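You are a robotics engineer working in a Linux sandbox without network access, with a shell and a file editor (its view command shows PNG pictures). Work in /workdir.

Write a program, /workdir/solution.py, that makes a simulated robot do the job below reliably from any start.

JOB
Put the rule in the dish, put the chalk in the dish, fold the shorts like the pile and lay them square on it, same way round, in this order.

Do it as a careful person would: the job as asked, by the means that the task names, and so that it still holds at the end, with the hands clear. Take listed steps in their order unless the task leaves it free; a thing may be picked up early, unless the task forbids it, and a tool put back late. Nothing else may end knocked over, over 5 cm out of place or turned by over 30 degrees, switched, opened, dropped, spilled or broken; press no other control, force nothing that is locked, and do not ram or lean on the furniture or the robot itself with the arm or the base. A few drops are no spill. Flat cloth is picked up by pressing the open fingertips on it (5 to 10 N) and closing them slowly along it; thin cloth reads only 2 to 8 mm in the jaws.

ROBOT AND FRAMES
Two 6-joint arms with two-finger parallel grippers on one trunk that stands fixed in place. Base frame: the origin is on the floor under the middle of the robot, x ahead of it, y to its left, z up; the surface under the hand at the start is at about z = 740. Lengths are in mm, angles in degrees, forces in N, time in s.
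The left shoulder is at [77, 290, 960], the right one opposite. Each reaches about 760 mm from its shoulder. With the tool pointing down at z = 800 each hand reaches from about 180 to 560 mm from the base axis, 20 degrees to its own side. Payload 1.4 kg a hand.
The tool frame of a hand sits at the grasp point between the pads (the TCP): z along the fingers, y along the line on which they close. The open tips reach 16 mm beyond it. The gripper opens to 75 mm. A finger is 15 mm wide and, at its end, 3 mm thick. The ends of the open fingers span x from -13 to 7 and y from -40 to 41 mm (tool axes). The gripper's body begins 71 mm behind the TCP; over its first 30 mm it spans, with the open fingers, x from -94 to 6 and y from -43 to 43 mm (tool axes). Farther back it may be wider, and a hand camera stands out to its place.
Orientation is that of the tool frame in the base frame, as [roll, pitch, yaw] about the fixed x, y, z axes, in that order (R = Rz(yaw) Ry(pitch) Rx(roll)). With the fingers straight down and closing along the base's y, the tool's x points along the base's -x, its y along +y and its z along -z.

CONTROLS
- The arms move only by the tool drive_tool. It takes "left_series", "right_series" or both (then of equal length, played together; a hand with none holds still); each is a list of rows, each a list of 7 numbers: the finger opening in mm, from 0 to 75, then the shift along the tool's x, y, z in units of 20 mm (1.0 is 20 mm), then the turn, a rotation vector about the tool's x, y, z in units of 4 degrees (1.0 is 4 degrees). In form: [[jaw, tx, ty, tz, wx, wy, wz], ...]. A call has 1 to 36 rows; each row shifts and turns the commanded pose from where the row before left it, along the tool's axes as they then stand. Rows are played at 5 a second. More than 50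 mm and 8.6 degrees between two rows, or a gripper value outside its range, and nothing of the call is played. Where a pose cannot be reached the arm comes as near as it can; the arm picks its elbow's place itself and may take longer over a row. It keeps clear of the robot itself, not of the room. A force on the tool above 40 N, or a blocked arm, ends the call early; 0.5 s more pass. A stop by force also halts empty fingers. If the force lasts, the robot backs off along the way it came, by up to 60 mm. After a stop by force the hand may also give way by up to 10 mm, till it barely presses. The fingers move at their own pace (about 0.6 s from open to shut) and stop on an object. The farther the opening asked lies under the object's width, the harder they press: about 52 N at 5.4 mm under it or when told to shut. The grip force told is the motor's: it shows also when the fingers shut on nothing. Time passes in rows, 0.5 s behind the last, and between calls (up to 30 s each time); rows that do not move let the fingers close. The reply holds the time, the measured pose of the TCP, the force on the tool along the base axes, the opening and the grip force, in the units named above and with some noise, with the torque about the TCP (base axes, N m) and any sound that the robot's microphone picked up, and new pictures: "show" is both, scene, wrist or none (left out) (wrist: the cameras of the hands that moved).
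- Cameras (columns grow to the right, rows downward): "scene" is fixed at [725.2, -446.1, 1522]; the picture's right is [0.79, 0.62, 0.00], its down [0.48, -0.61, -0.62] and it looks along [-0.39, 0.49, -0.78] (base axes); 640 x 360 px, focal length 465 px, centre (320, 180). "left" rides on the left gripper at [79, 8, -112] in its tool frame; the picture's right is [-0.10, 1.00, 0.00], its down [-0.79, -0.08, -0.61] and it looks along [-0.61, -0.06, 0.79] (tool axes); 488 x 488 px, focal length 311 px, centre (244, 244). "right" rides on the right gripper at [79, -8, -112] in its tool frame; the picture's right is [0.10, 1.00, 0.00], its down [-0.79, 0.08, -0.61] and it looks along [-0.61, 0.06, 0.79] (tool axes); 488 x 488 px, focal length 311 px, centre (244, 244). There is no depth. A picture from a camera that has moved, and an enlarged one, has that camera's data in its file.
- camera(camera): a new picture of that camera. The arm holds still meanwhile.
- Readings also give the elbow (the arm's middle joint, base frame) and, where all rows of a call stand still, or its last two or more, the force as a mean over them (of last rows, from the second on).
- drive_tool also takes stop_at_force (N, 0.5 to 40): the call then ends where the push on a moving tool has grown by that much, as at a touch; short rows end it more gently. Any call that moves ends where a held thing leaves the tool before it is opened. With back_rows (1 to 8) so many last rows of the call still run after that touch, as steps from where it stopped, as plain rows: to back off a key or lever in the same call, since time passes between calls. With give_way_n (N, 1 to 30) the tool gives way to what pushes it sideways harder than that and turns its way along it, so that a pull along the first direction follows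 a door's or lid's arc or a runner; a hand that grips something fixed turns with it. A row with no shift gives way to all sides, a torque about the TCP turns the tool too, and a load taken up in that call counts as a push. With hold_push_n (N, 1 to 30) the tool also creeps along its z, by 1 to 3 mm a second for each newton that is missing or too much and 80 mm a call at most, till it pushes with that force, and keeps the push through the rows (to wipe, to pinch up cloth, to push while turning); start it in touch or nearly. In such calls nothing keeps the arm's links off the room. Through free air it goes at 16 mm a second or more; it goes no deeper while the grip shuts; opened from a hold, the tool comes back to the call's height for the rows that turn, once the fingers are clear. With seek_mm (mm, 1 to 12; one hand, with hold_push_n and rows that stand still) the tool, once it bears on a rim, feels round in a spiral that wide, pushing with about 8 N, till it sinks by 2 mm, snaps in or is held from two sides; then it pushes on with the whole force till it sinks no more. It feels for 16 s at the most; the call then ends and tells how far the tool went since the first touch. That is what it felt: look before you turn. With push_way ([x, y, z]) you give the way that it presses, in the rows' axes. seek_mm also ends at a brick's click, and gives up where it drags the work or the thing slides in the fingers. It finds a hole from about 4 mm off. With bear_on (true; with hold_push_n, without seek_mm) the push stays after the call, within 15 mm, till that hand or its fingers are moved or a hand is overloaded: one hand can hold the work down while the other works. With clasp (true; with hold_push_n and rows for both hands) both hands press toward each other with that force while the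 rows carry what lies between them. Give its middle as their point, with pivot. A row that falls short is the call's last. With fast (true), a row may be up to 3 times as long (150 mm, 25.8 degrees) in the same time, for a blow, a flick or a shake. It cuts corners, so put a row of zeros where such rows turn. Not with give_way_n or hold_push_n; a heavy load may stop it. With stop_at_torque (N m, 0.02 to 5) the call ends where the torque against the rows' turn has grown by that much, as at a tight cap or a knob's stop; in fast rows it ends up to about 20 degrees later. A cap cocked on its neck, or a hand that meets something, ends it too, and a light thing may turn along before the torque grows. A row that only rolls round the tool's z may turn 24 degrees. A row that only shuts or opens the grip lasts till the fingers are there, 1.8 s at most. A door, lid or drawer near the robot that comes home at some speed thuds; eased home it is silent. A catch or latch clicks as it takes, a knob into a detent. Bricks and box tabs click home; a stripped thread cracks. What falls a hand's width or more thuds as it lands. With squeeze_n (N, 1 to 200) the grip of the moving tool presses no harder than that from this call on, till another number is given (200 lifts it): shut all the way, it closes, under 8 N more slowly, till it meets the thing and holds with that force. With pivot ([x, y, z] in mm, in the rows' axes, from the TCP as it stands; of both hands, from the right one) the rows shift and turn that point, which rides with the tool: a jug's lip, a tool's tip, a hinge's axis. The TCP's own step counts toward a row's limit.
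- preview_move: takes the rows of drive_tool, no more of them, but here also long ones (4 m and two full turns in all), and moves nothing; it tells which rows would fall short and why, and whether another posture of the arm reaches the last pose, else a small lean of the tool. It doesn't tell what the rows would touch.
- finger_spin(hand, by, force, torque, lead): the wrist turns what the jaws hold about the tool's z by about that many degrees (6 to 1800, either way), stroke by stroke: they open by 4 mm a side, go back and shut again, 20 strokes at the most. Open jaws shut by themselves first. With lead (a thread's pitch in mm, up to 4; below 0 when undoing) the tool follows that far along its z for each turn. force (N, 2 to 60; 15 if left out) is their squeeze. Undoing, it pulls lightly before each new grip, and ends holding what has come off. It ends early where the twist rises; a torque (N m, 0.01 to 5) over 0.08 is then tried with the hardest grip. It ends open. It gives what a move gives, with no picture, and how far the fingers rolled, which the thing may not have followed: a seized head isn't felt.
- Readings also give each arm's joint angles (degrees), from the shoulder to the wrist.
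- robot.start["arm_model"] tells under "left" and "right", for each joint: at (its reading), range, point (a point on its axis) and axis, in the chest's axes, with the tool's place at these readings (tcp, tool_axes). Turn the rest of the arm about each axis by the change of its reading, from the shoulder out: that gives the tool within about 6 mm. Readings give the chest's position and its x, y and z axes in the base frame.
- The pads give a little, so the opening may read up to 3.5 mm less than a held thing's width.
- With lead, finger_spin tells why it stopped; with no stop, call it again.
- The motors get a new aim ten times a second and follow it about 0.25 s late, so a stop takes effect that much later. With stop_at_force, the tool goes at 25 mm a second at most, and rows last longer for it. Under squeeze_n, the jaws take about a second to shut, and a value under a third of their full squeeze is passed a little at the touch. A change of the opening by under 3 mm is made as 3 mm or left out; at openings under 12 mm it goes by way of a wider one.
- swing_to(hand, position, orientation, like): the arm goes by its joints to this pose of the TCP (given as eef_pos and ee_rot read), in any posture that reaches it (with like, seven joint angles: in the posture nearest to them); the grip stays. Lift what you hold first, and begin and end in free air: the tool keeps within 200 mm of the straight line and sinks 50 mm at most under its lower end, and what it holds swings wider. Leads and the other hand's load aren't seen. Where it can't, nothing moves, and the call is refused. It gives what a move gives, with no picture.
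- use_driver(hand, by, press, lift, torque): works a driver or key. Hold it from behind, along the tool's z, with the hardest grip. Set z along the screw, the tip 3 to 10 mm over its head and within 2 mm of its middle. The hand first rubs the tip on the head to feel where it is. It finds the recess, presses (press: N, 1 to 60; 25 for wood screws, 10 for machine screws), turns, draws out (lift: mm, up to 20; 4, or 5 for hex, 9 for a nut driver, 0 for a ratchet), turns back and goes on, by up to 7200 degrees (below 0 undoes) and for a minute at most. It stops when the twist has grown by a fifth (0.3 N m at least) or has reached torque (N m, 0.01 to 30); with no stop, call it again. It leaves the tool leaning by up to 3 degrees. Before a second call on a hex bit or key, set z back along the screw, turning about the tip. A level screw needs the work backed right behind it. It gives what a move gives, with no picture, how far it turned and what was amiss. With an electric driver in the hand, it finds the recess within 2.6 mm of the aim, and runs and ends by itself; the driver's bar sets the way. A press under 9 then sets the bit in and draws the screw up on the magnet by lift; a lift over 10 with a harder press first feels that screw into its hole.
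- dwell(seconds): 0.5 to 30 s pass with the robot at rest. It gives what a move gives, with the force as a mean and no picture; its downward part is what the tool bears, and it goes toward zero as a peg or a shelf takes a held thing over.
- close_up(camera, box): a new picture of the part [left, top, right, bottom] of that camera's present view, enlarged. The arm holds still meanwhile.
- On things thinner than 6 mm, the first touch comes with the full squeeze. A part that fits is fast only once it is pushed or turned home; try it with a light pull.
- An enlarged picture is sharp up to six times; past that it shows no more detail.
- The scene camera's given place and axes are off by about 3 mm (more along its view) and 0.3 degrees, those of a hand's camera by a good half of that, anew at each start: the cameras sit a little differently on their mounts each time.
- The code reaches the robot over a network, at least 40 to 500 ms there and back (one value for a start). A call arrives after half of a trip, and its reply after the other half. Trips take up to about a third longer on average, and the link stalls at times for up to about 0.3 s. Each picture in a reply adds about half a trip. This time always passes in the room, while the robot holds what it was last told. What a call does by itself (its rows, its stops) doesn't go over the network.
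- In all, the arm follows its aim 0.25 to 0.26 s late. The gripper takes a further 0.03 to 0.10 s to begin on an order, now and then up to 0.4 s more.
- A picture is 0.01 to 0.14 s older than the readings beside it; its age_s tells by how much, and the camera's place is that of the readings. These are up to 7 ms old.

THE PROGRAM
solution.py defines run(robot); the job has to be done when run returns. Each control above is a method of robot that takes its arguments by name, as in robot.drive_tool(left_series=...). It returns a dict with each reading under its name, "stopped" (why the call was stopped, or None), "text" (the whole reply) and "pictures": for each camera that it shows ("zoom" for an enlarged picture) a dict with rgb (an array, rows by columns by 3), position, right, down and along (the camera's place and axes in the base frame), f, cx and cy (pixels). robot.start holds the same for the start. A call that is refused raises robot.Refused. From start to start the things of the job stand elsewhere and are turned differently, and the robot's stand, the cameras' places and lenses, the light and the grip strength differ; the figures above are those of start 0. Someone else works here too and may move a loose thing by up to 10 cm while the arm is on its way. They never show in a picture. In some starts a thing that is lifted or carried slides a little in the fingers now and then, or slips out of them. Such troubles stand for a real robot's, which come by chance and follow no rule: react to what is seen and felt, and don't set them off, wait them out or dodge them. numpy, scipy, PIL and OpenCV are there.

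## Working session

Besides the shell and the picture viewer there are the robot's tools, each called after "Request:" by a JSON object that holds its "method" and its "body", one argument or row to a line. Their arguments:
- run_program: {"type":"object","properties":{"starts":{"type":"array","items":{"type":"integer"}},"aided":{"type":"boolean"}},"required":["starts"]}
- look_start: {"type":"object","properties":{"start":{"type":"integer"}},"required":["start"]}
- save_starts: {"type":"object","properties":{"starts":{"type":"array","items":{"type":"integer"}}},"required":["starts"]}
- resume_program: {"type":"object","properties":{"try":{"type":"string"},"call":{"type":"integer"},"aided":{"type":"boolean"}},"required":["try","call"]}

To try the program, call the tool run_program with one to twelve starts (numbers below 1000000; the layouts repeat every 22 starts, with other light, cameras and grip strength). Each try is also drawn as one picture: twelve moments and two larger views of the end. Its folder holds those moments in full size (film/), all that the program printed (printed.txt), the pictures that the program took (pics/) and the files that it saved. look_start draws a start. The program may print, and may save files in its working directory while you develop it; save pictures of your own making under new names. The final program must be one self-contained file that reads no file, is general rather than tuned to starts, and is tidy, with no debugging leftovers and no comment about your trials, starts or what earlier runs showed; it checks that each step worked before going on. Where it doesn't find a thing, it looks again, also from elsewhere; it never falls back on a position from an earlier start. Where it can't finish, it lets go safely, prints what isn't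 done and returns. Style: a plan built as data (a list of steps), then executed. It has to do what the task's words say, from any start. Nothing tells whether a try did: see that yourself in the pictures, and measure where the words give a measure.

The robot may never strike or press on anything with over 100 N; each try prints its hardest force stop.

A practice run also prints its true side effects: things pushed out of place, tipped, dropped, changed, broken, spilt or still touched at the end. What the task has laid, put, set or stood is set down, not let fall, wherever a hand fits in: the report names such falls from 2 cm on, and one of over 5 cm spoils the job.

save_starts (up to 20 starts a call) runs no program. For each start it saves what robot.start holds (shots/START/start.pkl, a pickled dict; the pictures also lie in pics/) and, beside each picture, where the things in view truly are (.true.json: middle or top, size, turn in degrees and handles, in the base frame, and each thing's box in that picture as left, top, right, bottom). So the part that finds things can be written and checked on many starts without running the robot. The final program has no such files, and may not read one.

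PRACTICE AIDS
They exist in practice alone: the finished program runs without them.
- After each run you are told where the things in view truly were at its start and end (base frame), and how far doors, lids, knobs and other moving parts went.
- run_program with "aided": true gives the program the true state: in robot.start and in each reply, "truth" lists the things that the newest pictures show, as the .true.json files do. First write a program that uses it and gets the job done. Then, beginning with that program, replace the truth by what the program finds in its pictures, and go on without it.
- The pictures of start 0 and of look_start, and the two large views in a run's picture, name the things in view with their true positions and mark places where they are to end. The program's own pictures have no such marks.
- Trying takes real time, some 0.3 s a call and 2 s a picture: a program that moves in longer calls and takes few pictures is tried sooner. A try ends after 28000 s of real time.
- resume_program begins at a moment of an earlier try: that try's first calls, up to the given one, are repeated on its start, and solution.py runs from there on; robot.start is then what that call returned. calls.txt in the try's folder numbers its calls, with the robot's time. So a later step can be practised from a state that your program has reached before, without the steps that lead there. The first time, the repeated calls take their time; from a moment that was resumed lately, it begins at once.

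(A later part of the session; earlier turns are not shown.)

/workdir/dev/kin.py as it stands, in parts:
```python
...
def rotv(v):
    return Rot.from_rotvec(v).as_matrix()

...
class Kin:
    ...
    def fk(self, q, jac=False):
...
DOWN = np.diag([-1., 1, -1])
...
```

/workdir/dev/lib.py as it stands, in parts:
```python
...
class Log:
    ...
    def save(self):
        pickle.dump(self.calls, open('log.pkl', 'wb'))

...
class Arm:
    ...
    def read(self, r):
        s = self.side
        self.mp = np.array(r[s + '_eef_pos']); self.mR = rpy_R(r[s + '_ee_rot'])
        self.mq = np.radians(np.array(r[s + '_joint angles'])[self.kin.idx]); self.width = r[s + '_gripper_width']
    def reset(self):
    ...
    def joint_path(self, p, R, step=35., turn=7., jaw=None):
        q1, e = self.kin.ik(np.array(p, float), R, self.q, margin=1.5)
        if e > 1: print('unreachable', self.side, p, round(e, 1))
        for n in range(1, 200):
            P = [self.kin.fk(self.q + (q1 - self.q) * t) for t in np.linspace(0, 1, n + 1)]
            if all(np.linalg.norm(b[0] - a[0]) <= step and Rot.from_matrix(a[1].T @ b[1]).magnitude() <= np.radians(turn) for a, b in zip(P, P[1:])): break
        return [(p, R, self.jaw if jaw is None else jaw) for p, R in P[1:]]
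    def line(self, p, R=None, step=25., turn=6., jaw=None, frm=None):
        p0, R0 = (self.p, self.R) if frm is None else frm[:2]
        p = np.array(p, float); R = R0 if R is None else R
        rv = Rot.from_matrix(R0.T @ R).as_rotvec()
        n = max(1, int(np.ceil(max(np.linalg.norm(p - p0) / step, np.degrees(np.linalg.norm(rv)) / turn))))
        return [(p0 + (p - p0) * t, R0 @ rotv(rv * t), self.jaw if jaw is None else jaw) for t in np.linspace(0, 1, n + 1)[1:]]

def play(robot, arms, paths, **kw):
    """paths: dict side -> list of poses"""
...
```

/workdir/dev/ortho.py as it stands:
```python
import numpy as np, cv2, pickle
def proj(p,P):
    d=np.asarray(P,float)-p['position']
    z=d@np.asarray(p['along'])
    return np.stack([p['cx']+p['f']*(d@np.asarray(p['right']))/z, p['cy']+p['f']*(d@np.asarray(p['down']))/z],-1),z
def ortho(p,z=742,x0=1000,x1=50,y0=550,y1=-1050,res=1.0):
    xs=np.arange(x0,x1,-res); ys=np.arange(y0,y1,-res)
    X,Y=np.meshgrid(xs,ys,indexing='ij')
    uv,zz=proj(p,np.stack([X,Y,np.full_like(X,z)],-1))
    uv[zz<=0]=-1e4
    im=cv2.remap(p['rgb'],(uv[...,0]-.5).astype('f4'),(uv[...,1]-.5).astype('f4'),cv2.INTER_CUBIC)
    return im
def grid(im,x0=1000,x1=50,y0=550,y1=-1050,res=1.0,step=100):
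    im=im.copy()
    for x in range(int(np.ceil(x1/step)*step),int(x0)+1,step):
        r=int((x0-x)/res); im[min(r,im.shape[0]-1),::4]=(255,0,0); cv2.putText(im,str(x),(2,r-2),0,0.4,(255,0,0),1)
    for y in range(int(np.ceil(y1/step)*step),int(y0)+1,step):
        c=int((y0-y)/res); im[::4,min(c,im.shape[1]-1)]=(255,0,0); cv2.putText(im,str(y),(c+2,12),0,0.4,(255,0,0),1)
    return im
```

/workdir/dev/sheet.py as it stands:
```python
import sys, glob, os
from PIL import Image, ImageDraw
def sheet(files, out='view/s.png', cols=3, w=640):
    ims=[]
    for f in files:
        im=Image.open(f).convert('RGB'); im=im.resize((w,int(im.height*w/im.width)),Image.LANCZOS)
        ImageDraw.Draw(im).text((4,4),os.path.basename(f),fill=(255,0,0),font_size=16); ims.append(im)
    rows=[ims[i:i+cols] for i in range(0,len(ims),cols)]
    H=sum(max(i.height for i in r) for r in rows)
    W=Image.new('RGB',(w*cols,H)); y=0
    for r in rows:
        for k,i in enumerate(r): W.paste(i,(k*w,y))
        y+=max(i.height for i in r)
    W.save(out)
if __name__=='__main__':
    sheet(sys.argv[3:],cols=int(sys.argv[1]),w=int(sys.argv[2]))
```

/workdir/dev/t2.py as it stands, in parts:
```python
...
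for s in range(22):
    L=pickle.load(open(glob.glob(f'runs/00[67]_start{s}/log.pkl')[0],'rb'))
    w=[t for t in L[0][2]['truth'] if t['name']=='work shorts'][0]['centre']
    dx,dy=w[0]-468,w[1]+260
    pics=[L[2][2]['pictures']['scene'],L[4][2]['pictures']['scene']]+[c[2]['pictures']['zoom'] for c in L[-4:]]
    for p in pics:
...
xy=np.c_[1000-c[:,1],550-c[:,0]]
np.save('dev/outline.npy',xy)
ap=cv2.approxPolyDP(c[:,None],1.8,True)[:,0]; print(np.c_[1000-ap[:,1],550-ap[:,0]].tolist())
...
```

```bash
cd /workdir; cat > dev/truepose.py <<'E'
import sys,glob; sys.path.insert(0,'dev')
from ortho import *
from kin import *
from scipy.spatial import cKDTree
from scipy.optimize import least_squares
from scipy.ndimage import gaussian_filter1d
OUT=gaussian_filter1d(np.load('dev/outline.npy').astype(float),1.5,axis=0,mode='wrap')
def normals(c,k=3):
    t=np.roll(c,-k,0)-np.roll(c,k,0); t/=np.linalg.norm(t,axis=1)[:,None]+1e-9
    return np.c_[t[:,1],-t[:,0]]
ON=normals(OUT); OUT=OUT+ON*0.5*np.sign(np.mean(np.sum(ON*(OUT-OUT.mean(0)),1)))
def edges(rgb):
    o=cv2.GaussianBlur(rgb.astype('f4'),(0,0),.8)
    g=(o[...,1]-(o[...,0]+o[...,2]*2)/3)/(o.sum(-1)/3+10)
    green=(g>0.13)&(o[...,1]>o[...,0])
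    v=o.min(-1); lvl=np.percentile(v,97)
    white=(v>.62*lvl)&~green
    white=cv2.morphologyEx(white.astype('u1'),cv2.MORPH_OPEN,np.ones((3,3)))>0
    green=cv2.morphologyEx(green.astype('u1'),cv2.MORPH_OPEN,np.ones((3,3)))>0
    near=lambda m,k:cv2.dilate(m.astype('u1'),np.ones((k,k)))>0
    rim=white&near(~white,3)
    a=np.argwhere(rim&near(green,5))[:,::-1]+.5
    b=np.argwhere(rim&~near(green,15))[:,::-1]+.5
    return a,b
def ground(p,uv,z,pos=None,Rc=None):
    Rc=np.c_[p['right'],p['down'],p['along']] if Rc is None else Rc
    pos=p['position'] if pos is None else pos
    d=np.c_[(uv[:,0]-p['cx'])/p['f'],(uv[:,1]-p['cy'])/p['f'],np.ones(len(uv))]@Rc.T
    t=(z-pos[2])/np.minimum(d[:,2],-1e-3)
    return pos[:2]+d[:,:2]*t[:,None],t
tree=cKDTree(OUT)
def fit(p,sh,x0=None):
    a,b=edges(p['rgb']); a=a[::2]; b=b[::3]
    Rc=np.c_[p['right'],p['down'],p['along']]
    pose=lambda x:(p['position']+x[:3],rotv(np.radians(x[3:]))@Rc)
    x=np.zeros(6)
    for gate in (45,35,25,15,10,6,4,3,3,3):
        A,ta=ground(p,a,744,*pose(x)); B,tb=ground(p,b,740,*pose(x))
        d,i=tree.query(A-sh); ma=(d<gate*np.maximum(1,ta/300))&(ta<900)
        B=B-sh
        E=np.c_[B[:,0]-186,B[:,0]-934,B[:,1]-396,B[:,1]+1002]; j=np.abs(E).argmin(1); mb=(np.abs(E).min(1)<gate*np.maximum(1,tb/300))&(tb<900)&(gate<20)
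        def res(x):
            A,_=ground(p,a[ma],744,*pose(x)); B,_=ground(p,b[mb],740,*pose(x)); B=B-sh
            E=np.c_[B[:,0]-186,B[:,0]-934,B[:,1]-396,B[:,1]+1002]
            return np.r_[np.sum((A-sh-OUT[i[ma]])*ON[i[ma]],1)*300/np.maximum(ta[ma],250),E[np.arange(len(E)),j[mb]]*300/np.maximum(tb[mb],250)*.7,x[:3]/3,x[3:]/1]
        r=least_squares(res,x,loss='soft_l1',f_scale=max(1,gate/4)); x=r.x
    C=np.linalg.inv(r.jac.T@r.jac)
    return x,ma.sum(),mb.sum(),np.sqrt(np.mean(r.fun**2)),r.jac.T@r.jac
if __name__=='__main__':
    np.set_printoptions(precision=1,suppress=True,linewidth=200)
    D=[]
    for s in range(22):
        L=pickle.load(open(glob.glob(f'runs/00[67]_start{s}/log.pkl')[0],'rb'))
        w=[t for t in L[0][2]['truth'] if t['name']=='work shorts'][0]['centre']
        sh=np.array([w[0]-468,w[1]+260])
        for side in ('right','left'):
            k=Kin(L[0][2],side)
            for c in L:
                p=c[2].get('pictures',{}).get(side)
                if p is None: continue
                x,na,nb,rms,H=fit(p,sh)
                q=np.radians(np.array(c[2][side+'_joint angles'])[k.idx])
                pos,R,J,_=k.fk(q,True)
                Jc=J.copy(); Jc[:3]+=np.cross(J[3:].T,p['position']-pos).T; Jc[:3]*=np.pi/180
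                dq=np.linalg.solve(Jc.T@H@Jc+np.eye(6)*1,Jc.T@H@x)
                tip=x[:3]+np.cross(np.radians(x[3:]),pos-p['position'])
                D.append(dict(s=s,side=side,q=q,x=x,H=H,Jc=Jc,k=k,na=na,nb=nb,rms=rms,tip=tip,cmd=c[2].get(side+'_cmd')))
                if s in(0,1,2) and side=='right' or s==0: print(s,side,np.degrees(q).round(),'x',x,na,nb,round(rms,1),'dq',dq,'tip',tip)
    pickle.dump(D,open('dev/poses.pkl','wb'))
E
python3 dev/truepose.py
```

```text
0 right [42. 13. 87. 80. 90. 42.] x [ 3.9 15.7 -2.7 -2.7  0.4 -1.8] 555 89 1.1 dq [ 1.2  3.3 -3.2  1.9  1.7  3. ] tip [ 3.3  7.8 -3.8]
0 right [ 0.  3. 99. 78. 90.  1.] x [ 0.3  5.  -1.1 -0.1  0.5 -1.8] 606 21 1.1 dq [0.2 0.3 0.1 0.  0.1 2. ] tip [-0.5  2.3 -1.8]
0 right [-57.  29.  71.  80.  90.  -6.] x [ 9.   3.3 -2.4  0.6 -0.  -1.3] 234 219 0.6 dq [ 0.9  0.8 -0.3 -0.  -0.3  2.2] tip [ 7.7  3.1 -2.9]
0 right [-47.  46.  58.  76.  90. -47.] x [ 3.4  1.1 -0.3  1.3  0.4 -0.9] 76 65 0.5 dq [ 0.2  1.4 -1.8  1.4 -0.7  1.2] tip [ 2.7  2.4 -0.7]
0 right [ -7.  28.  78.  60.  90. -76.] x [ 0.5  1.1 -5.1  0.7  1.1 -1.5] 396 48 1.1 dq [ 0.   1.5 -1.4  1.1 -0.2  1.7] tip [ 0.4  1.2 -5.1]
0 right [-6. 25. 83. 63. 89. 83.] x [ 1.6 -5.5 -4.8  0.3  0.4 -0.9] 407 39 0.9 dq [-0.8  0.4  0.7 -0.6 -0.3  0.1] tip [-0.4 -5.4 -5.4]
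0 right [10. 47. 79. 14. 90.  1.] x [ 91.5  20.3 -38.3   3.3   4.4   3. ] 236 7 2.4 dq [ -1.7  20.4 -31.9  16.5  -6.   -0.9] tip [ 87.2  29.1 -46.6]
0 left [30. 14. 95. 71. 90. 30.] x [ 0.9 -3.6  2.2  0.1 -0.2 -0.7] 107 74 0.5 dq [ 0.8  0.6 -1.2  0.6  0.2  0.1] tip [ 1.  -4.3  2.4]
0 left [ -7.  -6. 110.  75.  90.  -7.] x [ 5.1 -7.1  7.6  0.7 -0.7 -1.4] 50 198 0.6 dq [ 2.3  0.5 -2.3  1.   0.5  0.9] tip [ 6.4 -7.6  8.5]
0 left [20. 13. 97. 70. 90. -0.] x [ 2.5 -5.3  4.8  0.2  0.1 -1. ] 215 117 0.8 dq [ 1.1  0.8 -2.   1.3  0.2  0.1] tip [ 1.7 -6.1  4.6]
0 left [10. 30. 85. 66. 90. 50.] x [-0.8 -0.3  3.7 -0.1 -0.3 -1.4] 1 150 0.5 dq [ 0.4 -0.2 -0.5  0.3  0.1 -1.1] tip [ 0.9 -2.2  3.9]
0 left [ 43.  20. 100.  61.  90. -26.] x [ 6.8 -7.6 -2.7 -0.1 -0.1 -0.7] 185 142 0.7 dq [ 0.3  2.  -2.2 -0.  -0.1 -0.4] tip [ 6.  -8.1 -2.6]
0 left [18. 30. 74. 56. 89. 17.] x [ 11.3 -17.8  21.9   1.    3.9   1.9] 59 96 1.3 dq [ 0.8  3.8 -8.4  7.7  0.4  2.6] tip [  6.6 -12.9  13.9]
0 left [ -7.  -6. 110.  75.  90.  -7.] x [  2.8 -10.6   7.6   1.2  -1.1  -1.4] 57 189 0.6 dq [ 2.9 -0.  -1.9  0.9  0.8  1.4] tip [  4.8 -10.1   9. ]
1 right [32. 18. 89. 72. 90. 32.] x [-1.7 -2.1 -6.6 -1.8 -1.1  0.8] 428 41 0.7 dq [ 0.4 -0.3  1.4 -1.1  2.1 -0.4] tip [ 0.3 -4.5 -5.4]
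1 right [ -0.   2. 100.  77.  90.   0.] x [-0.1  4.4  0.1 -1.7  0.2  0.5] 572 15 0.9 dq [1.4 0.  0.1 0.1 1.7 0.9] tip [-0.5  1.8 -0.3]
1 right [-57.  28.  71.  80.  90.  -6.] x [  -7.5   -2.8 -325.1   -7.   -21.6  -14.7] 226 445 4.6 dq [ -6.9 -14.7  85.9 -87.9 -14.8   4.7] tip [  19.9  -31.  -296.7]
1 right [-47.  46.  58.  76.  90. -47.] x [ 170.7  104.4 -271.2   -2.7  -30.8   -2.8] 385 1 5.9 dq [ 17.    7.1  25.8 -49.7 -48.   28.4] tip [ 231.8   95.2 -229. ]
1 right [ -7.  29.  78.  60.  90. -77.] x [ 8.3  2.9  0.2 -0.9  1.6  0.3] 413 36 1.0 dq [ 0.7  2.4 -3.1  2.2  1.1  0.1] tip [ 4.9  1.5 -2.2]
1 right [-7. 25. 82. 63. 89. 83.] x [ 0.3 -2.1 -5.1 -1.   1.   0.7] 416 17 0.7 dq [-0.1  0.9 -0.7  0.6  0.9 -1. ] tip [-0.6 -3.6 -4.2]
1 right [10. 47. 78. 15. 90.  1.] x [100.2  16.6 -43.2   2.4   4.1   5.9] 237 12 2.5 dq [ -1.8  22.6 -34.8  17.1  -6.7  -3.6] tip [ 94.6  31.4 -51.3]
2 right [30. 13. 84. 82. 90. 29.] x [-1.7 -8.9 -7.   1.5  0.7  2.5] 351 45 0.7 dq [-0.6 -1.   3.1 -2.1 -1.6 -3.1] tip [-3.5 -2.5 -7.8]
2 right [  0.   3. 100.  78.  90.   0.] x [-1.7 -3.9 -4.2  1.9 -0.3  2.4] 438 51 0.7 dq [-0.1 -0.6  1.4 -1.1 -1.9 -2.5] tip [-1.5  3.2 -3.6]
2 right [-57.  28.  71.  80.  90.  -6.] x [ -3.   -3.4 -10.1   1.2  -2.8   2.9] 222 205 0.7 dq [-0.1  0.2  1.1 -1.6 -3.  -3. ] tip [ 5.4  1.8 -8.6]
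2 right [-47.  46.  58.  76.  90. -46.] x [-18.4 -14.2  -1.1   3.2  -1.3   1.4] 47 34 1.3 dq [-2.7 -0.3  0.6  1.  -3.2 -3.9] tip [-16.   -6.    1.1]
2 right [ -7.  29.  77.  60.  90. -77.] x [ 4.9 -3.2 -7.8  1.7 -0.2  2.6] 318 70 1.2 dq [-0.5 -0.   1.  -1.  -2.4 -2.6] tip [ 2.1  2.2 -5.5]
2 right [-6. 25. 82. 63. 89. 83.] x [-5.9 -7.1 -0.9  1.9  0.3  3.3] 373 47 0.9 dq [-1.3  0.8 -0.  -0.2 -2.6 -4.2] tip [-1.9 -1.9 -3.8]
2 right [10. 47. 79. 14. 90.  1.] x [104.3   8.9 -17.2   3.7  12.3   7.6] 101 14 3.6 dq [ -3.2  27.8 -50.2  35.2 -11.3  -4.4] tip [ 92.7  28.2 -43. ]
```

```bash
cd /workdir; cat > dev/t3.py <<'E'
import sys; sys.path.insert(0,'dev')
from truepose import *
np.set_printoptions(precision=2,suppress=True,linewidth=200)
# direct fit: per start+arm joint offsets + mount, then per-view residual pose
def views(s,side):
    L=pickle.load(open(glob.glob(f'runs/00[67]_start{s}/log.pkl')[0],'rb'))
    w=[t for t in L[0][2]['truth'] if t['name']=='work shorts'][0]['centre']
    sh=np.array([w[0]-468,w[1]+260]); k=Kin(L[0][2],side); V=[]
    for c in L:
        p=c[2].get('pictures',{}).get(side)
        if p is None: continue
        q=np.radians(np.array(c[2][side+'_joint angles'])[k.idx]); pos,R,J,P=k.fk(q,True)
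        Jc=J.copy(); Jc[:3]+=np.cross(J[3:].T,p['position']-pos).T; Jc[:3]*=np.pi/180
        M=np.zeros((6,6)); M[:3,:3]=R; M[3:,3:]=R
        a,b=edges(p['rgb'])
        V.append(dict(p=p,q=q,Jc=Jc,M=M,a=a[::3],b=b[::5],J=J,P=P,pos=pos,R=R))
    return V,sh
def solve(V,sh,sv):
    n=len(V); x=np.zeros(12+6*n)
    def pose(v,x,i):
        e=v['Jc']@(x[:6]+x[12+6*i:18+6*i])+v['M']@x[6:12]; p=v['p']
        return p['position']+e[:3],rotv(np.radians(e[3:]))@np.c_[p['right'],p['down'],p['along']]
    for it,gate in enumerate((35,25,15,10,6,4,4,3)):
        sel=[]
        for i,v in enumerate(V):
            A,ta=ground(v['p'],v['a'],744,*pose(v,x,i)); B,tb=ground(v['p'],v['b'],740,*pose(v,x,i)); B=B-sh
            d,j=tree.query(A-sh); ma=(d<gate*np.maximum(1,ta/300))&(ta<800)&((A-sh)[:,0]<670)
            E=np.c_[B[:,0]-186,B[:,0]-934,B[:,1]-396,B[:,1]+1002]; mb=(np.abs(E).min(1)<gate*np.maximum(1,tb/300))&(tb<900)&(gate<20)
            sel.append((ma,j[ma],300/np.maximum(ta[ma],250),mb,np.abs(E).argmin(1)[mb],300/np.maximum(tb[mb],250)))
        s_=sv if it>4 else 1e-3
        def res(x):
            r=[x[:6]/np.array([.7,.7,.7,1.5,1.5,1.5]),x[6:9]/1.5,x[9:12]/.2,x[12:]/s_]
            for i,(v,(ma,j,wa,mb,jb,wb)) in enumerate(zip(V,sel)):
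                A,_=ground(v['p'],v['a'][ma],744,*pose(v,x,i)); B,_=ground(v['p'],v['b'][mb],740,*pose(v,x,i)); B=B-sh
                E=np.c_[B[:,0]-186,B[:,0]-934,B[:,1]-396,B[:,1]+1002]
                r+= [np.sum((A-sh-OUT[j])*ON[j],1)*wa*.4,E[np.arange(len(E)),jb]*wb*.3]
            return np.concatenate(r)
        r0=res(x); Jm=np.array([(res(x+np.eye(len(x))[k]*1e-4)-r0)/1e-4 for k in range(len(x))]).T
        w=np.ones(len(r0)); w[len(x):]=1/np.sqrt(1+(r0[len(x):]/(.4*max(1,gate/4)))**2)
        x=x-np.linalg.solve(Jm.T@(Jm*w[:,None]),Jm.T@(r0*w))
        if it==4: rms0=np.sqrt(np.mean(res(x)[len(x):]**2))/.4
    return x,rms0,np.sqrt(np.mean(res(x)[len(x):]**2))/.4
X=[];Tp=[]
for s in range(22):
    V,sh=views(s,'right'); V=V[:6]
    x,r0,r1=solve(V,sh,.3)
    tips=[v['J'][:3]@np.radians(x[:6]+x[12+6*i:18+6*i]) for i,v in enumerate(V)]
    print(s,x[:6],x[6:9],round(r0,2),round(r1,2),'tip',np.mean(tips,0).round(1),np.std(tips,0).round(1)); X.append(x); Tp.append(tips)
X=np.array(X); print('mean',X[:,:6].mean(0),'sd',X[:,:6].std(0)); print(X[:,12:].mean(0).reshape(-1,6)); print(X[:,12:].std(0).reshape(-1,6)); print(np.mean(Tp,0),np.std(Tp,0))
E
python3 dev/t3.py; python3 -c "
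import pickle,numpy as np
np.set_printoptions(precision=2,suppress=True,linewidth=200)
D=pickle.load(open('dev/poses.pkl','rb'))
for s in (0,1,2):
  prev=None
  for d in D:
    if d['s']==s and d['side']=='right':
        if d['cmd']: print(s,'meas-cmd',np.degrees(d['q']-d['cmd'][2]),np.sign(d['q']-prev).astype(int),d['k'].fk(d['q'])[0]-d['cmd'][0])
        prev=d['q']
"
```

```text
0 [-0.16  1.2  -0.81  0.93  0.17  1.71] [-1.78  1.62 -0.13] 1.89 1.05 tip [ 0.1 -0.1 -3.9] [1.  2.7 2.5]
1 [ 0.51  1.23 -1.01  1.18  1.41  0.16] [-1.67  1.04 -0.01] 2.69 1.05 tip [ 0.2 -0.1 -3. ] [1.  2.5 2.4]
2 [-0.53  0.13  0.57 -0.32 -2.03 -2.65] [-0.07  0.48  1.5 ] 1.8 0.95 tip [-0.5  0.7 -3.5] [1.9 1.3 1.1]
3 [-0.29  1.36 -0.89  1.59 -0.36  2.75] [-2.64  0.53 -0.36] 2.28 1.1 tip [-1.3  1.5 -4.4] [1.9 4.  2.8]
4 [-0.02  0.19  0.38 -0.28 -0.05 -1.56] [-1.78  0.45  1.25] 2.39 1.1 tip [-0.1 -0.4 -2.8] [1.3 1.6 1.7]
5 [ 0.06 -1.4   0.87 -1.28  0.3  -1.84] [ 1.67 -1.17  0.8 ] 1.7 1.2 tip [ 0.4 -2.4  4.3] [0.8 1.9 2.1]
6 [-0.48 -1.08  1.42 -2.38 -1.86 -2.28] [ 1.87 -1.14  1.53] 2.09 1.22 tip [ 3.  -0.7  0.1] [2.  3.2 2. ]
7 [-0.82  0.47 -0.02  1.18 -2.47 -0.28] [-0.16 -0.58  0.35] 2.11 0.94 tip [-3.1  2.5 -2.8] [2.2 3.4 1.9]
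8 [ 0.43  1.06 -0.77  1.34  1.79  1.71] [-3.   -1.15 -1.34] 2.39 1.0 tip [-2.  -0.3 -2.9] [2.5 2.2 0.9]
9 [ 2.62  1.45 -0.38  3.54  1.75  4.62] [-2.16  1.21 -1.35] 2.57 1.17 tip [-7.3 14.8 -6.8] [8.3 7.6 3.8]
10 [-0.29  0.5  -0.63  0.58 -0.46  0.91] [-0.93  2.5  -0.07] 2.02 1.05 tip [ 0.5  0.1 -0.3] [0.6 1.9 1.6]
11 [ 0.69  2.36 -1.07  3.22 -1.2  -2.22] [-1.36  1.   -1.06] 2.73 1.01 tip [-4.6  8.3 -9.7] [4.8 5.5 5.6]
12 [ 0.45  1.57 -0.74  2.92 -0.56  0.03] [-0.72 -0.29 -0.96] 2.72 1.0 tip [-5.7  6.4 -6.2] [3.7 5.  3.5]
13 [-0.72  2.09 -0.68  1.71 -1.23 -0.68] [-5.42 -2.46 -0.52] 2.27 1.02 tip [-3.6 -0.1 -9.9] [1.6 3.6 3.6]
14 [-1.17 -0.5   0.11 -2.87 -0.62 -0.41] [-0.82 -0.22  0.13] 1.81 0.92 tip [ 7.8 -8.4  2. ] [4.4 5.3 3.1]
15 [-0.19  0.54 -0.27  1.13 -0.06  3.63] [-0.39  2.15  0.63] 2.65 1.07 tip [-2.   2.  -1.9] [2.2 4.1 1.8]
16 [ 0.74  2.06 -1.29  2.71  1.29 -0.26] [-4.86  1.02 -1.37] 3.29 1.07 tip [-3.4  2.5 -6.9] [1.8 5.3 3.5]
17 [ 1.01 -0.24 -0.15  0.77  2.85  2.91] [-1.3  -0.01 -0.52] 2.04 0.83 tip [-1.6  0.5  2.4] [1.5 2.7 1.7]
18 [-0.35  1.69 -1.12  2.75  0.09  0.25] [-3.53 -0.23 -1.61] 2.72 1.12 tip [-5.3  0.  -5.1] [2.7 4.8 2.3]
19 [ 0.11  1.36 -0.48  0.93 -0.53  1.16] [-2.2   1.43 -0.46] 2.48 0.87 tip [ 0.1  2.7 -6.5] [2.4 2.9 2.6]
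20 [ 1.39 -0.03 -0.02  0.59  3.63  0.5 ] [-1.88  1.3   0.07] 2.59 1.02 tip [-1.2 -0.3  0.6] [1.1 3.5 2.6]
21 [-0.84 -0.35  0.71 -3.67 -0.87  0.97] [-2.96  0.36  0.56] 2.33 1.17 tip [ 9.4 -4.9 -1.7] [3.6 6.5 2.3]
mean [ 0.1   0.71 -0.29  0.74  0.04  0.42] sd [0.84 1.01 0.71 1.88 1.51 1.9 ]
[[ 0.    0.02  0.03 -0.07  0.46 -0.24]
 [ 0.02  0.04 -0.13 -0.1   0.01  0.04]
 [ 0.1  -0.02  0.05  0.09 -0.19  0.05]
 [ 0.13 -0.04  0.04  0.09 -0.13  0.08]
 [-0.1  -0.03 -0.07  0.02 -0.2   0.07]
 [-0.14  0.15  0.04 -0.    0.05  0.01]]
[[0.22 0.14 0.14 0.14 0.18 0.26]
 [0.14 0.18 0.09 0.14 0.15 0.19]
 [0.21 0.21 0.1  0.23 0.23 0.2 ]
 [0.18 0.15 0.06 0.12 0.14 0.19]
 [0.19 0.16 0.11 0.18 0.14 0.17]
 [0.23 0.2  0.11 0.15 0.25 0.23]]
[[-0.85 -1.57 -2.5 ]
 [-0.62  0.7  -0.9 ]
 [ 0.35  3.17 -2.64]
 [-0.59  3.9  -3.47]
 [-1.98  0.74 -4.07]
 [-1.82 -0.33 -5.25]] [[5.85 2.93 2.33]
 [5.15 3.24 1.83]
 [2.68 7.75 3.06]
 [2.96 7.85 4.98]
 [5.58 5.08 6.36]
 [5.32 5.24 5.38]]Traceback (most recent call last):
  File "<string>", line 4, in <module>
    D=pickle.load(open('dev/poses.pkl','rb'))
ModuleNotFoundError: No module named 'kin'
```

```bash
cd /workdir/dev; python3 -c "
import pickle,numpy as np
np.set_printoptions(precision=2,suppress=True,linewidth=200)
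D=pickle.load(open('poses.pkl','rb'))
for s in (0,1):
  prev=None
  for d in D:
    if d['s']==s and d['side']=='right':
        if d['cmd']: print(s,'meas-cmd',np.degrees(d['q']-d['cmd'][2]),np.sign(d['q']-prev).astype(int),d['k'].fk(d['q'])[0]-d['cmd'][0])
        prev=d['q']
"; cd ..; python3 -c "
import sys; sys.path.insert(0,'dev')
from ortho import *
from PIL import Image
L=pickle.load(open('runs/007_start9/log.pkl'.replace('007','006'),'rb'))
k=dict(x0=400,x1=-200,y0=600,y1=-600)
a=grid(ortho(L[4][2]['pictures']['scene'],900,**k),**k)
b=np.array(Image.open('shots/5/pics/000_scene.png').convert('RGB').crop((60,0,400,360)).resize((567,600)))
Image.fromarray(np.hstack([a,b])).save('view/s.png')
"
```

```text
0 meas-cmd [ 0.29  0.43 -0.31  0.47 -0.1   0.59] [-1 -1  1 -1  1 -1] [-0.49  1.98 -0.15]
0 meas-cmd [ 0.21 -0.28  0.02 -0.13  0.3   0.61] [-1  1 -1  1  1 -1] [0.94 0.17 1.54]
0 meas-cmd [ 0.08 -0.19  0.06  0.23  0.3   0.68] [ 1  1 -1 -1  0 -1] [-0.88  1.03  1.41]
0 meas-cmd [-0.03  0.3  -0.06  0.33 -0.56  0.67] [ 1 -1  1 -1 -1 -1] [-1.38  1.69 -2.74]
0 meas-cmd [ 0.02  0.32  0.08 -0.37  0.52 -0.48] [ 1 -1  1  1 -1  1] [ 0.62 -1.52 -2.86]
0 meas-cmd [-0.05 -0.44  0.44  0.   -0.39  0.49] [ 1  1 -1 -1  1 -1] [-1.56  0.77  1.52]
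1 meas-cmd [-0.1  -0.27  0.51 -0.53  0.5   0.2 ] [-1 -1  1  1  1 -1] [-0.   -1.72 -1.18]
1 meas-cmd [-0.09 -0.6   0.33 -0.23  0.3   0.31] [-1  1 -1  1 -1 -1] [-1.28 -0.23  2.13]
1 meas-cmd [-0.03 -0.3  -0.03  0.43  0.2   0.57] [ 1  1 -1 -1 -1 -1] [-1.52  0.94  2.6 ]
1 meas-cmd [-0.13  0.5  -0.16  0.53 -0.46  0.56] [ 1 -1  1 -1  1 -1] [-2.    0.64 -3.8 ]
1 meas-cmd [-0.27  0.61 -0.4  -0.18  0.42 -0.76] [ 1 -1  1  1 -1  1] [ 1.68 -3.51 -2.54]
1 meas-cmd [-0.15 -0.34 -0.05  0.58 -0.49  0.59] [ 1  1 -1 -1  1 -1] [-1.22  0.23  2.36]
```

View /workdir/view/s.png

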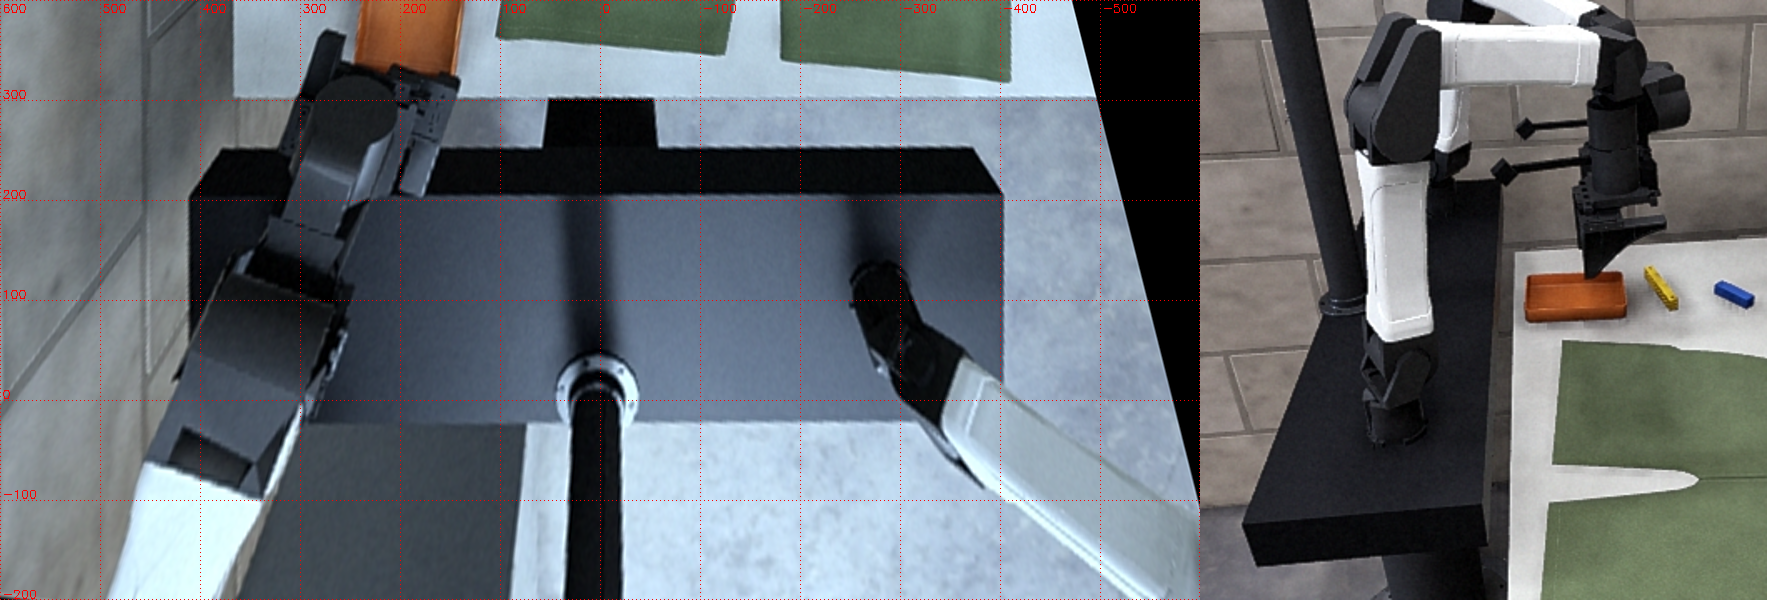

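```bash
cd /workdir; python3 -c "
import sys; sys.path.insert(0,'dev')
from ortho import *
def ray(s,uv):
    p=pickle.load(open(f'shots/{s}/start.pkl','rb'))['pictures']['scene']
    d=(uv[0]-p['cx'])/p['f']*p['right']+(uv[1]-p['cy'])/p['f']*p['down']+p['along']; return p['position'],d/np.linalg.norm(d)
def tri(o):
    A=np.zeros((3,3));b=np.zeros(3)
    for s,uv in o:
        c,d=ray(s,uv); M=np.eye(3)-np.outer(d,d); A+=M; b+=M@c
    return np.linalg.solve(A,b).round()
print('front right bottom',tri([(0,(65,283)),(1,(79,298)),(5,(230,338)),(16,(139,304)),(7,(139,311))]))
print('front right top',tri([(1,(66,272)),(5,(230,303)),(16,(139,287)),(7,(130,281))]))
print('back right top',tri([(5,(86,315)),(16,(42,247)),(7,(14,243))]))
"
```

```text
front right bottom [ 150. -433.  779.]
front right top [ 161. -429.  855.]
back right top [ -81. -434.  853.]
```

```bash
cd /workdir; cat >> dev/lib.py <<'E'

import os
TIP = np.array([0., 0, 16])
Z = 740.
def variant(tag):
    for i in range(100):
        try:
            os.close(os.open(f'/tmp/variant_{tag}_{i}', os.O_CREAT | os.O_EXCL)); return i
        except FileExistsError: pass
def at_tip(tip, R): return np.array(tip, float) - R @ TIP
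def tool2(yaw, pitch=0., roll=0.):
    """yaw of the ridge; tips leaned forward along the ridge by pitch; then leaned toward the left of the ridge by roll"""
    return rotv([0, 0, np.radians(yaw)]) @ rotv([np.radians(roll), 0, 0]) @ rotv([0, -np.radians(pitch), 0]) @ DOWN
def say(r, side, tag=''):
    print(tag, r['clock'], r[side+'_eef_pos'], r[side+'_ee_rot'], r[side+'_ft_force'], 'w', r[side+'_gripper_width'], r[side+'_grasp_force'], 'stop' if r['stopped'] else '')
def shorts(r):
    t = [t for t in r.get('truth', []) if t['name'] == 'work shorts']
    return t[0] if t else None
def pinch(robot, arms, goals, opening=75., force=7., rows=8, top=Z, show=None):
    """goals: side -> (xy, R)"""
    play(robot, arms, {s: arms[s].joint_path(at_tip([*xy, top + 70], R), R, jaw=opening) for s, (xy, R) in goals.items()})
    play(robot, arms, {s: arms[s].line(at_tip([*xy, top + 22], R), R) for s, (xy, R) in goals.items()})
    for s, (xy, R) in goals.items():
        a = arms[s]; way = [float(v) for v in R.T @ [0, 0, -1]]
        r = play(robot, arms, {s: a.line(a.p) * 3}, hold_push_n=force, push_way=way); say(r, s, 'touch')
        r = play(robot, arms, {s: [(a.p, a.R, j) for j in np.linspace(opening, 0, rows + 1)[1:]] + [(a.p, a.R, 0.)]}, hold_push_n=force, push_way=way, **({'show': show} if show else {})); say(r, s, 'shut')
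    return r
def spline(arm, keys, step=25., turn=6.):
    """keys: list of (tip, R); through tip points"""
    out = []; frm = None
    for k in keys:
        out += arm.line(at_tip(k[0], k[1]), k[1], step, turn, jaw=k[2] if len(k) > 2 else (out[-1][2] if out else None), frm=frm); frm = out[-1]
    return out
def run(robot):
    robot = Log(robot)
    try: body(robot, {s: Arm(robot, s) for s in ('left', 'right')})
    finally: robot.save()
E
cat > dev/e3.py <<'E'
def body(robot, arms):
    L, R = arms['left'], arms['right']
    v = variant('e3'); print('variant', v, os.getcwd())
    o = np.array(shorts(robot.start)['centre'][:2]) - [468, -260]
    U = np.array([.996, -.086]); V = np.array([.086, .996]); C = np.array([425, -257]) + o
    P = lambda u, v_, z=None: (C + U * u + V * v_) if z is None else np.r_[C + U * u + V * v_, Z + z]
    snap = lambda: robot.close_up(camera='scene', box=[40, 20, 440, 320])
    if v in (0, 1, 2):
        opening, w, H = [(75., 258, 200), (40., 268, 200), (40., 268, 120)][v]
        u = 10
        R0 = tool2(-5, 15)
        pinch(robot, arms, {'right': (P(u, w), R0)}, opening, show='wrist')
        keys = [(P(u, w * np.cos(t), 8 + H * np.sin(t)), tool2(-5, 15 + 10 * np.sin(t), 25 * max(0, -np.cos(t)))) for t in np.radians(np.arange(15, 181, 15))]
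        for i in range(0, 12, 3):
            r = play(robot, arms, {'right': spline(R, keys[i:i + 3], 30)}, show='wrist'); say(r, 'right'); snap()
        r = play(robot, arms, {'right': R.line(R.p, jaw=40.) * 2 + R.line(R.p + [0, -40, 30], jaw=40.)}, show='wrist')
        r = play(robot, arms, {'right': R.joint_path([250, -500, 980], tool2(0))}, show='both'); snap(); print(shorts(r))
    else:
        R0 = tool2(-5, 0)
        pinch(robot, arms, {'right': (P(30, 0), R0)}, 75., show='wrist')
        for z in (100, 200, 330):
            r = play(robot, arms, {'right': spline(R, [(P(30, 0, z), tool2(-5, z / 10))])}, show='wrist'); snap()
        r = play(robot, arms, {'right': spline(R, [(P(30, 150, 200), tool2(-5, 25))])}, show='wrist'); snap()
        r = play(robot, arms, {'right': spline(R, [(P(30, 280, 20), tool2(-5, 25))])}, show='wrist'); snap()
        r = play(robot, arms, {'right': R.line(R.p, jaw=40.) * 2 + R.line(R.p + [0, 0, 80], jaw=40.)}, show='wrist')
        r = play(robot, arms, {'right': R.joint_path([250, -500, 980], tool2(0))}, show='both'); snap(); print(shorts(r))
E
cat > dev/mk.sh <<'E'
#!/bin/bash
cd /workdir; rm -f /tmp/variant_*; cat dev/kin.py dev/lib.py "$@" > solution.py; python3 -m py_compile solution.py; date
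E
chmod +x dev/mk.sh; dev/mk.sh dev/e3.py
```

```text
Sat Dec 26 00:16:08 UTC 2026
```

Request:
{"method": "run_program", "body": {
  "starts": [15,15,15,15],
  "aided": true
}}

```text
start 15: the program ran to its end; ended at 24 s after 15 calls; force stops 0; side effects: none; picture: runs/009_start15/film.png
truly, at the start (base frame, mm): rule middle [545.0, 255.0, 751.0], turned 124.0 degrees; crew dish top [301.0, 183.0, 744.0], turned -90.0 degrees; chalk middle [520.0, 63.0, 751.0], turned -24.0 degrees; work shorts middle [468.0, -260.0, 743.0], its own corners (two of the hem, then the upper outer ends) [[259.0, 77.0, 746.0], [203.0, -555.0, 746.0], [691.0, -479.0, 747.0], [725.0, -87.0, 751.0]], the middle of its top edge [709.0, -281.0, 742.0], 100% lying open; dish middle [301.0, 183.0, 754.0], turned -90.0 degrees
truly, at the end (base frame, mm): rule middle [545.0, 255.0, 751.0], turned 124.0 degrees; crew dish top [301.0, 183.0, 744.0], turned -90.0 degrees; chalk middle [520.0, 63.0, 751.0], turned -24.0 degrees; work shorts middle [458.0, -376.0, 748.0], its own corners (two of the hem, then the upper outer ends) [[450.0, -321.0, 775.0], [203.0, -549.0, 742.0], [690.0, -469.0, 745.0], [531.0, -287.0, 763.0]], the middle of its top edge [700.0, -281.0, 760.0], 53% lying open; dish middle [301.0, 183.0, 754.0], turned -90.0 degrees; folded shorts middle [430.0, -796.0, 764.0], turned -89.0 degrees; folded shorts middle [410.0, -799.0, 748.0], turned -91.0 degrees
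variant 0 /workdir/runs/009_start15
touch 4.7 [452.3, -1.2, 772.0] [-179.9, 14.7, 175.4] [-0.6, 0.0, 2.1] w 75.0 0.0 
shut 8.8 [453.4, 0.7, 761.4] [179.6, 15.1, 175.3] [-5.8, -3.5, 9.3] w 2.2 38.8 
 10.9 [446.7, -73.7, 897.0] [180.0, 22.0, 173.8] [4.2, 2.7, -0.3] w 2.2 39.2 
 13.9 [424.1, -257.9, 957.5] [-179.1, 23.9, 174.0] [3.6, 1.9, 0.5] w 2.2 39.4 
 16.7 [410.0, -444.6, 902.1] [162.5, 20.7, 166.8] [-3.2, 3.5, -1.6] w 2.2 38.8 
 19.0 [404.0, -521.5, 762.1] [154.6, 13.0, 167.6] [-2.9, 3.8, 0.9] w 2.2 38.9 
{'name': 'work shorts', 'centre': [458.0, -376.0, 748.0], 'corners': [[203.0, -549.0, 742.0], [690.0, -469.0, 745.0], [700.0, -281.0, 760.0], [251.0, -244.0, 742.0]], 'top_z': 788.0, 'own_corners': [[450.0, -321.0, 775.0], [203.0, -549.0, 742.0], [690.0, -469.0, 745.0], [531.0, -287.0, 763.0]], 'lies_open': 0.53, 'neck': [700.0, -281.0, 760.0]}
```

```bash
cd /workdir; ls runs | tail -4; for d in runs/008*; do cat $d/printed.txt | cut -c1-400; done
```

```text
007_start19
007_start20
007_start21
009_start15cat: 'runs/008*/printed.txt': No such file or directory
```

```bash
cd /workdir; P=runs/009_start15/pics; python3 dev/sheet.py 5 390 $P/*zoom.png $(ls $P/*right.png | tail -n +2 | head -5)
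```

```text
(no output)
```

View /workdir/view/s.png

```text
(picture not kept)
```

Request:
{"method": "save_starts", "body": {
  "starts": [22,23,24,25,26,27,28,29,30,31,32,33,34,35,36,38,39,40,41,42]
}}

```text
shots/22: start.pkl, pics/000_scene.true.json, pics/000_right.true.json, pics/000_left.true.json
shots/23: start.pkl, pics/000_scene.true.json, pics/000_right.true.json, pics/000_left.true.json
shots/24: start.pkl, pics/000_scene.true.json, pics/000_right.true.json, pics/000_left.true.json
shots/25: start.pkl, pics/000_scene.true.json, pics/000_right.true.json, pics/000_left.true.json
shots/26: start.pkl, pics/000_scene.true.json, pics/000_right.true.json, pics/000_left.true.json
shots/27: start.pkl, pics/000_scene.true.json, pics/000_right.true.json, pics/000_left.true.json
shots/28: start.pkl, pics/000_scene.true.json, pics/000_right.true.json, pics/000_left.true.json
shots/29: start.pkl, pics/000_scene.true.json, pics/000_right.true.json, pics/000_left.true.json
shots/30: start.pkl, pics/000_scene.true.json, pics/000_right.true.json, pics/000_left.true.json
shots/31: start.pkl, pics/000_scene.true.json, pics/000_right.true.json, pics/000_left.true.json
shots/32: start.pkl, pics/000_scene.true.json, pics/000_right.true.json, pics/000_left.true.json
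shots/33: start.pkl, pics/000_scene.true.json, pics/000_right.true.json, pics/000_left.true.json
shots/34: start.pkl, pics/000_scene.true.json, pics/000_right.true.json, pics/000_left.true.json
shots/35: start.pkl, pics/000_scene.true.json, pics/000_right.true.json, pics/000_left.true.json
shots/36: start.pkl, pics/000_scene.true.json, pics/000_right.true.json, pics/000_left.true.json
shots/38: start.pkl, pics/000_scene.true.json, pics/000_right.true.json, pics/000_left.true.json
shots/39: start.pkl, pics/000_scene.true.json, pics/000_right.true.json, pics/000_left.true.json
shots/40: start.pkl, pics/000_scene.true.json, pics/000_right.true.json, pics/000_left.true.json
shots/41: start.pkl, pics/000_scene.true.json, pics/000_right.true.json, pics/000_left.true.json
shots/42: start.pkl, pics/000_scene.true.json, pics/000_right.true.json, pics/000_left.true.json
```

Request:
{"method": "save_starts", "body": {
  "starts": [43,44,45,46,47,48,49,50,51,52,53,54,55,56,57,58,60,61,62,63]
}}

```text
shots/43: start.pkl, pics/000_scene.true.json, pics/000_right.true.json, pics/000_left.true.json
shots/44: start.pkl, pics/000_scene.true.json, pics/000_right.true.json, pics/000_left.true.json
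shots/45: start.pkl, pics/000_scene.true.json, pics/000_right.true.json, pics/000_left.true.json
shots/46: start.pkl, pics/000_scene.true.json, pics/000_right.true.json, pics/000_left.true.json
shots/47: start.pkl, pics/000_scene.true.json, pics/000_right.true.json, pics/000_left.true.json
shots/48: start.pkl, pics/000_scene.true.json, pics/000_right.true.json, pics/000_left.true.json
shots/49: start.pkl, pics/000_scene.true.json, pics/000_right.true.json, pics/000_left.true.json
shots/50: start.pkl, pics/000_scene.true.json, pics/000_right.true.json, pics/000_left.true.json
shots/51: start.pkl, pics/000_scene.true.json, pics/000_right.true.json, pics/000_left.true.json
shots/52: start.pkl, pics/000_scene.true.json, pics/000_right.true.json, pics/000_left.true.json
shots/53: start.pkl, pics/000_scene.true.json, pics/000_right.true.json, pics/000_left.true.json
shots/54: start.pkl, pics/000_scene.true.json, pics/000_right.true.json, pics/000_left.true.json
shots/55: start.pkl, pics/000_scene.true.json, pics/000_right.true.json, pics/000_left.true.json
shots/56: start.pkl, pics/000_scene.true.json, pics/000_right.true.json, pics/000_left.true.json
shots/57: start.pkl, pics/000_scene.true.json, pics/000_right.true.json, pics/000_left.true.json
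shots/58: start.pkl, pics/000_scene.true.json, pics/000_right.true.json, pics/000_left.true.json
shots/60: start.pkl, pics/000_scene.true.json, pics/000_right.true.json, pics/000_left.true.json
shots/61: start.pkl, pics/000_scene.true.json, pics/000_right.true.json, pics/000_left.true.json
shots/62: start.pkl, pics/000_scene.true.json, pics/000_right.true.json, pics/000_left.true.json
shots/63: start.pkl, pics/000_scene.true.json, pics/000_right.true.json, pics/000_left.true.json
```

```bash
cd /workdir; python3 -c "
import sys,os,json; sys.path.insert(0,'dev')
from ortho import *
for s in sorted(map(int,os.listdir('shots'))):
    p=pickle.load(open(f'shots/{s}/start.pkl','rb'))['pictures']['scene']
    w=[t for t in json.load(open(f'shots/{s}/pics/000_scene.true.json'))['things'] if t['name']=='work shorts'][0]['centre']
    uv,z=proj(p,np.array([[600,-900,760],[300,-900,760],[700,-480,745],[430,-780,1000]])+[w[0]-468,w[1]+260,0])
    ok=(uv>0).all(1)&(uv<[640,360]).all(1)
    if ok[:2].any(): print(s,s%22,p['position'],ok.astype(int),w)
"
```

```text
3 3 [ 743.2  341.8 1551.4] [1 1 1 1] [418.0, -310.0, 743.0]
13 13 [-158.   478.6 1338. ] [1 1 1 1] [518.0, -210.0, 743.0]
15 15 [ 829.4  191.3 1617.2] [1 1 1 1] [468.0, -260.0, 743.0]
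18 18 [ 819.8  543.8 1458.9] [1 1 1 1] [518.0, -110.0, 743.0]
33 11 [ 768.8  212.8 1566.4] [1 1 1 1] [418.0, -310.0, 743.0]
39 17 [ 591.3  304.3 1538. ] [1 1 1 0] [418.0, -310.0, 743.0]
46 2 [ 823.7  352.1 1584.9] [1 1 1 1] [468.0, -260.0, 743.0]
51 7 [ 725.3  344.3 1619.7] [1 1 1 1] [418.0, -310.0, 743.0]
55 11 [ 731.2  289.8 1555.7] [1 1 1 1] [418.0, -310.0, 743.0]
61 17 [ 687.2  364.2 1631.9] [1 1 1 0] [418.0, -310.0, 743.0]
```

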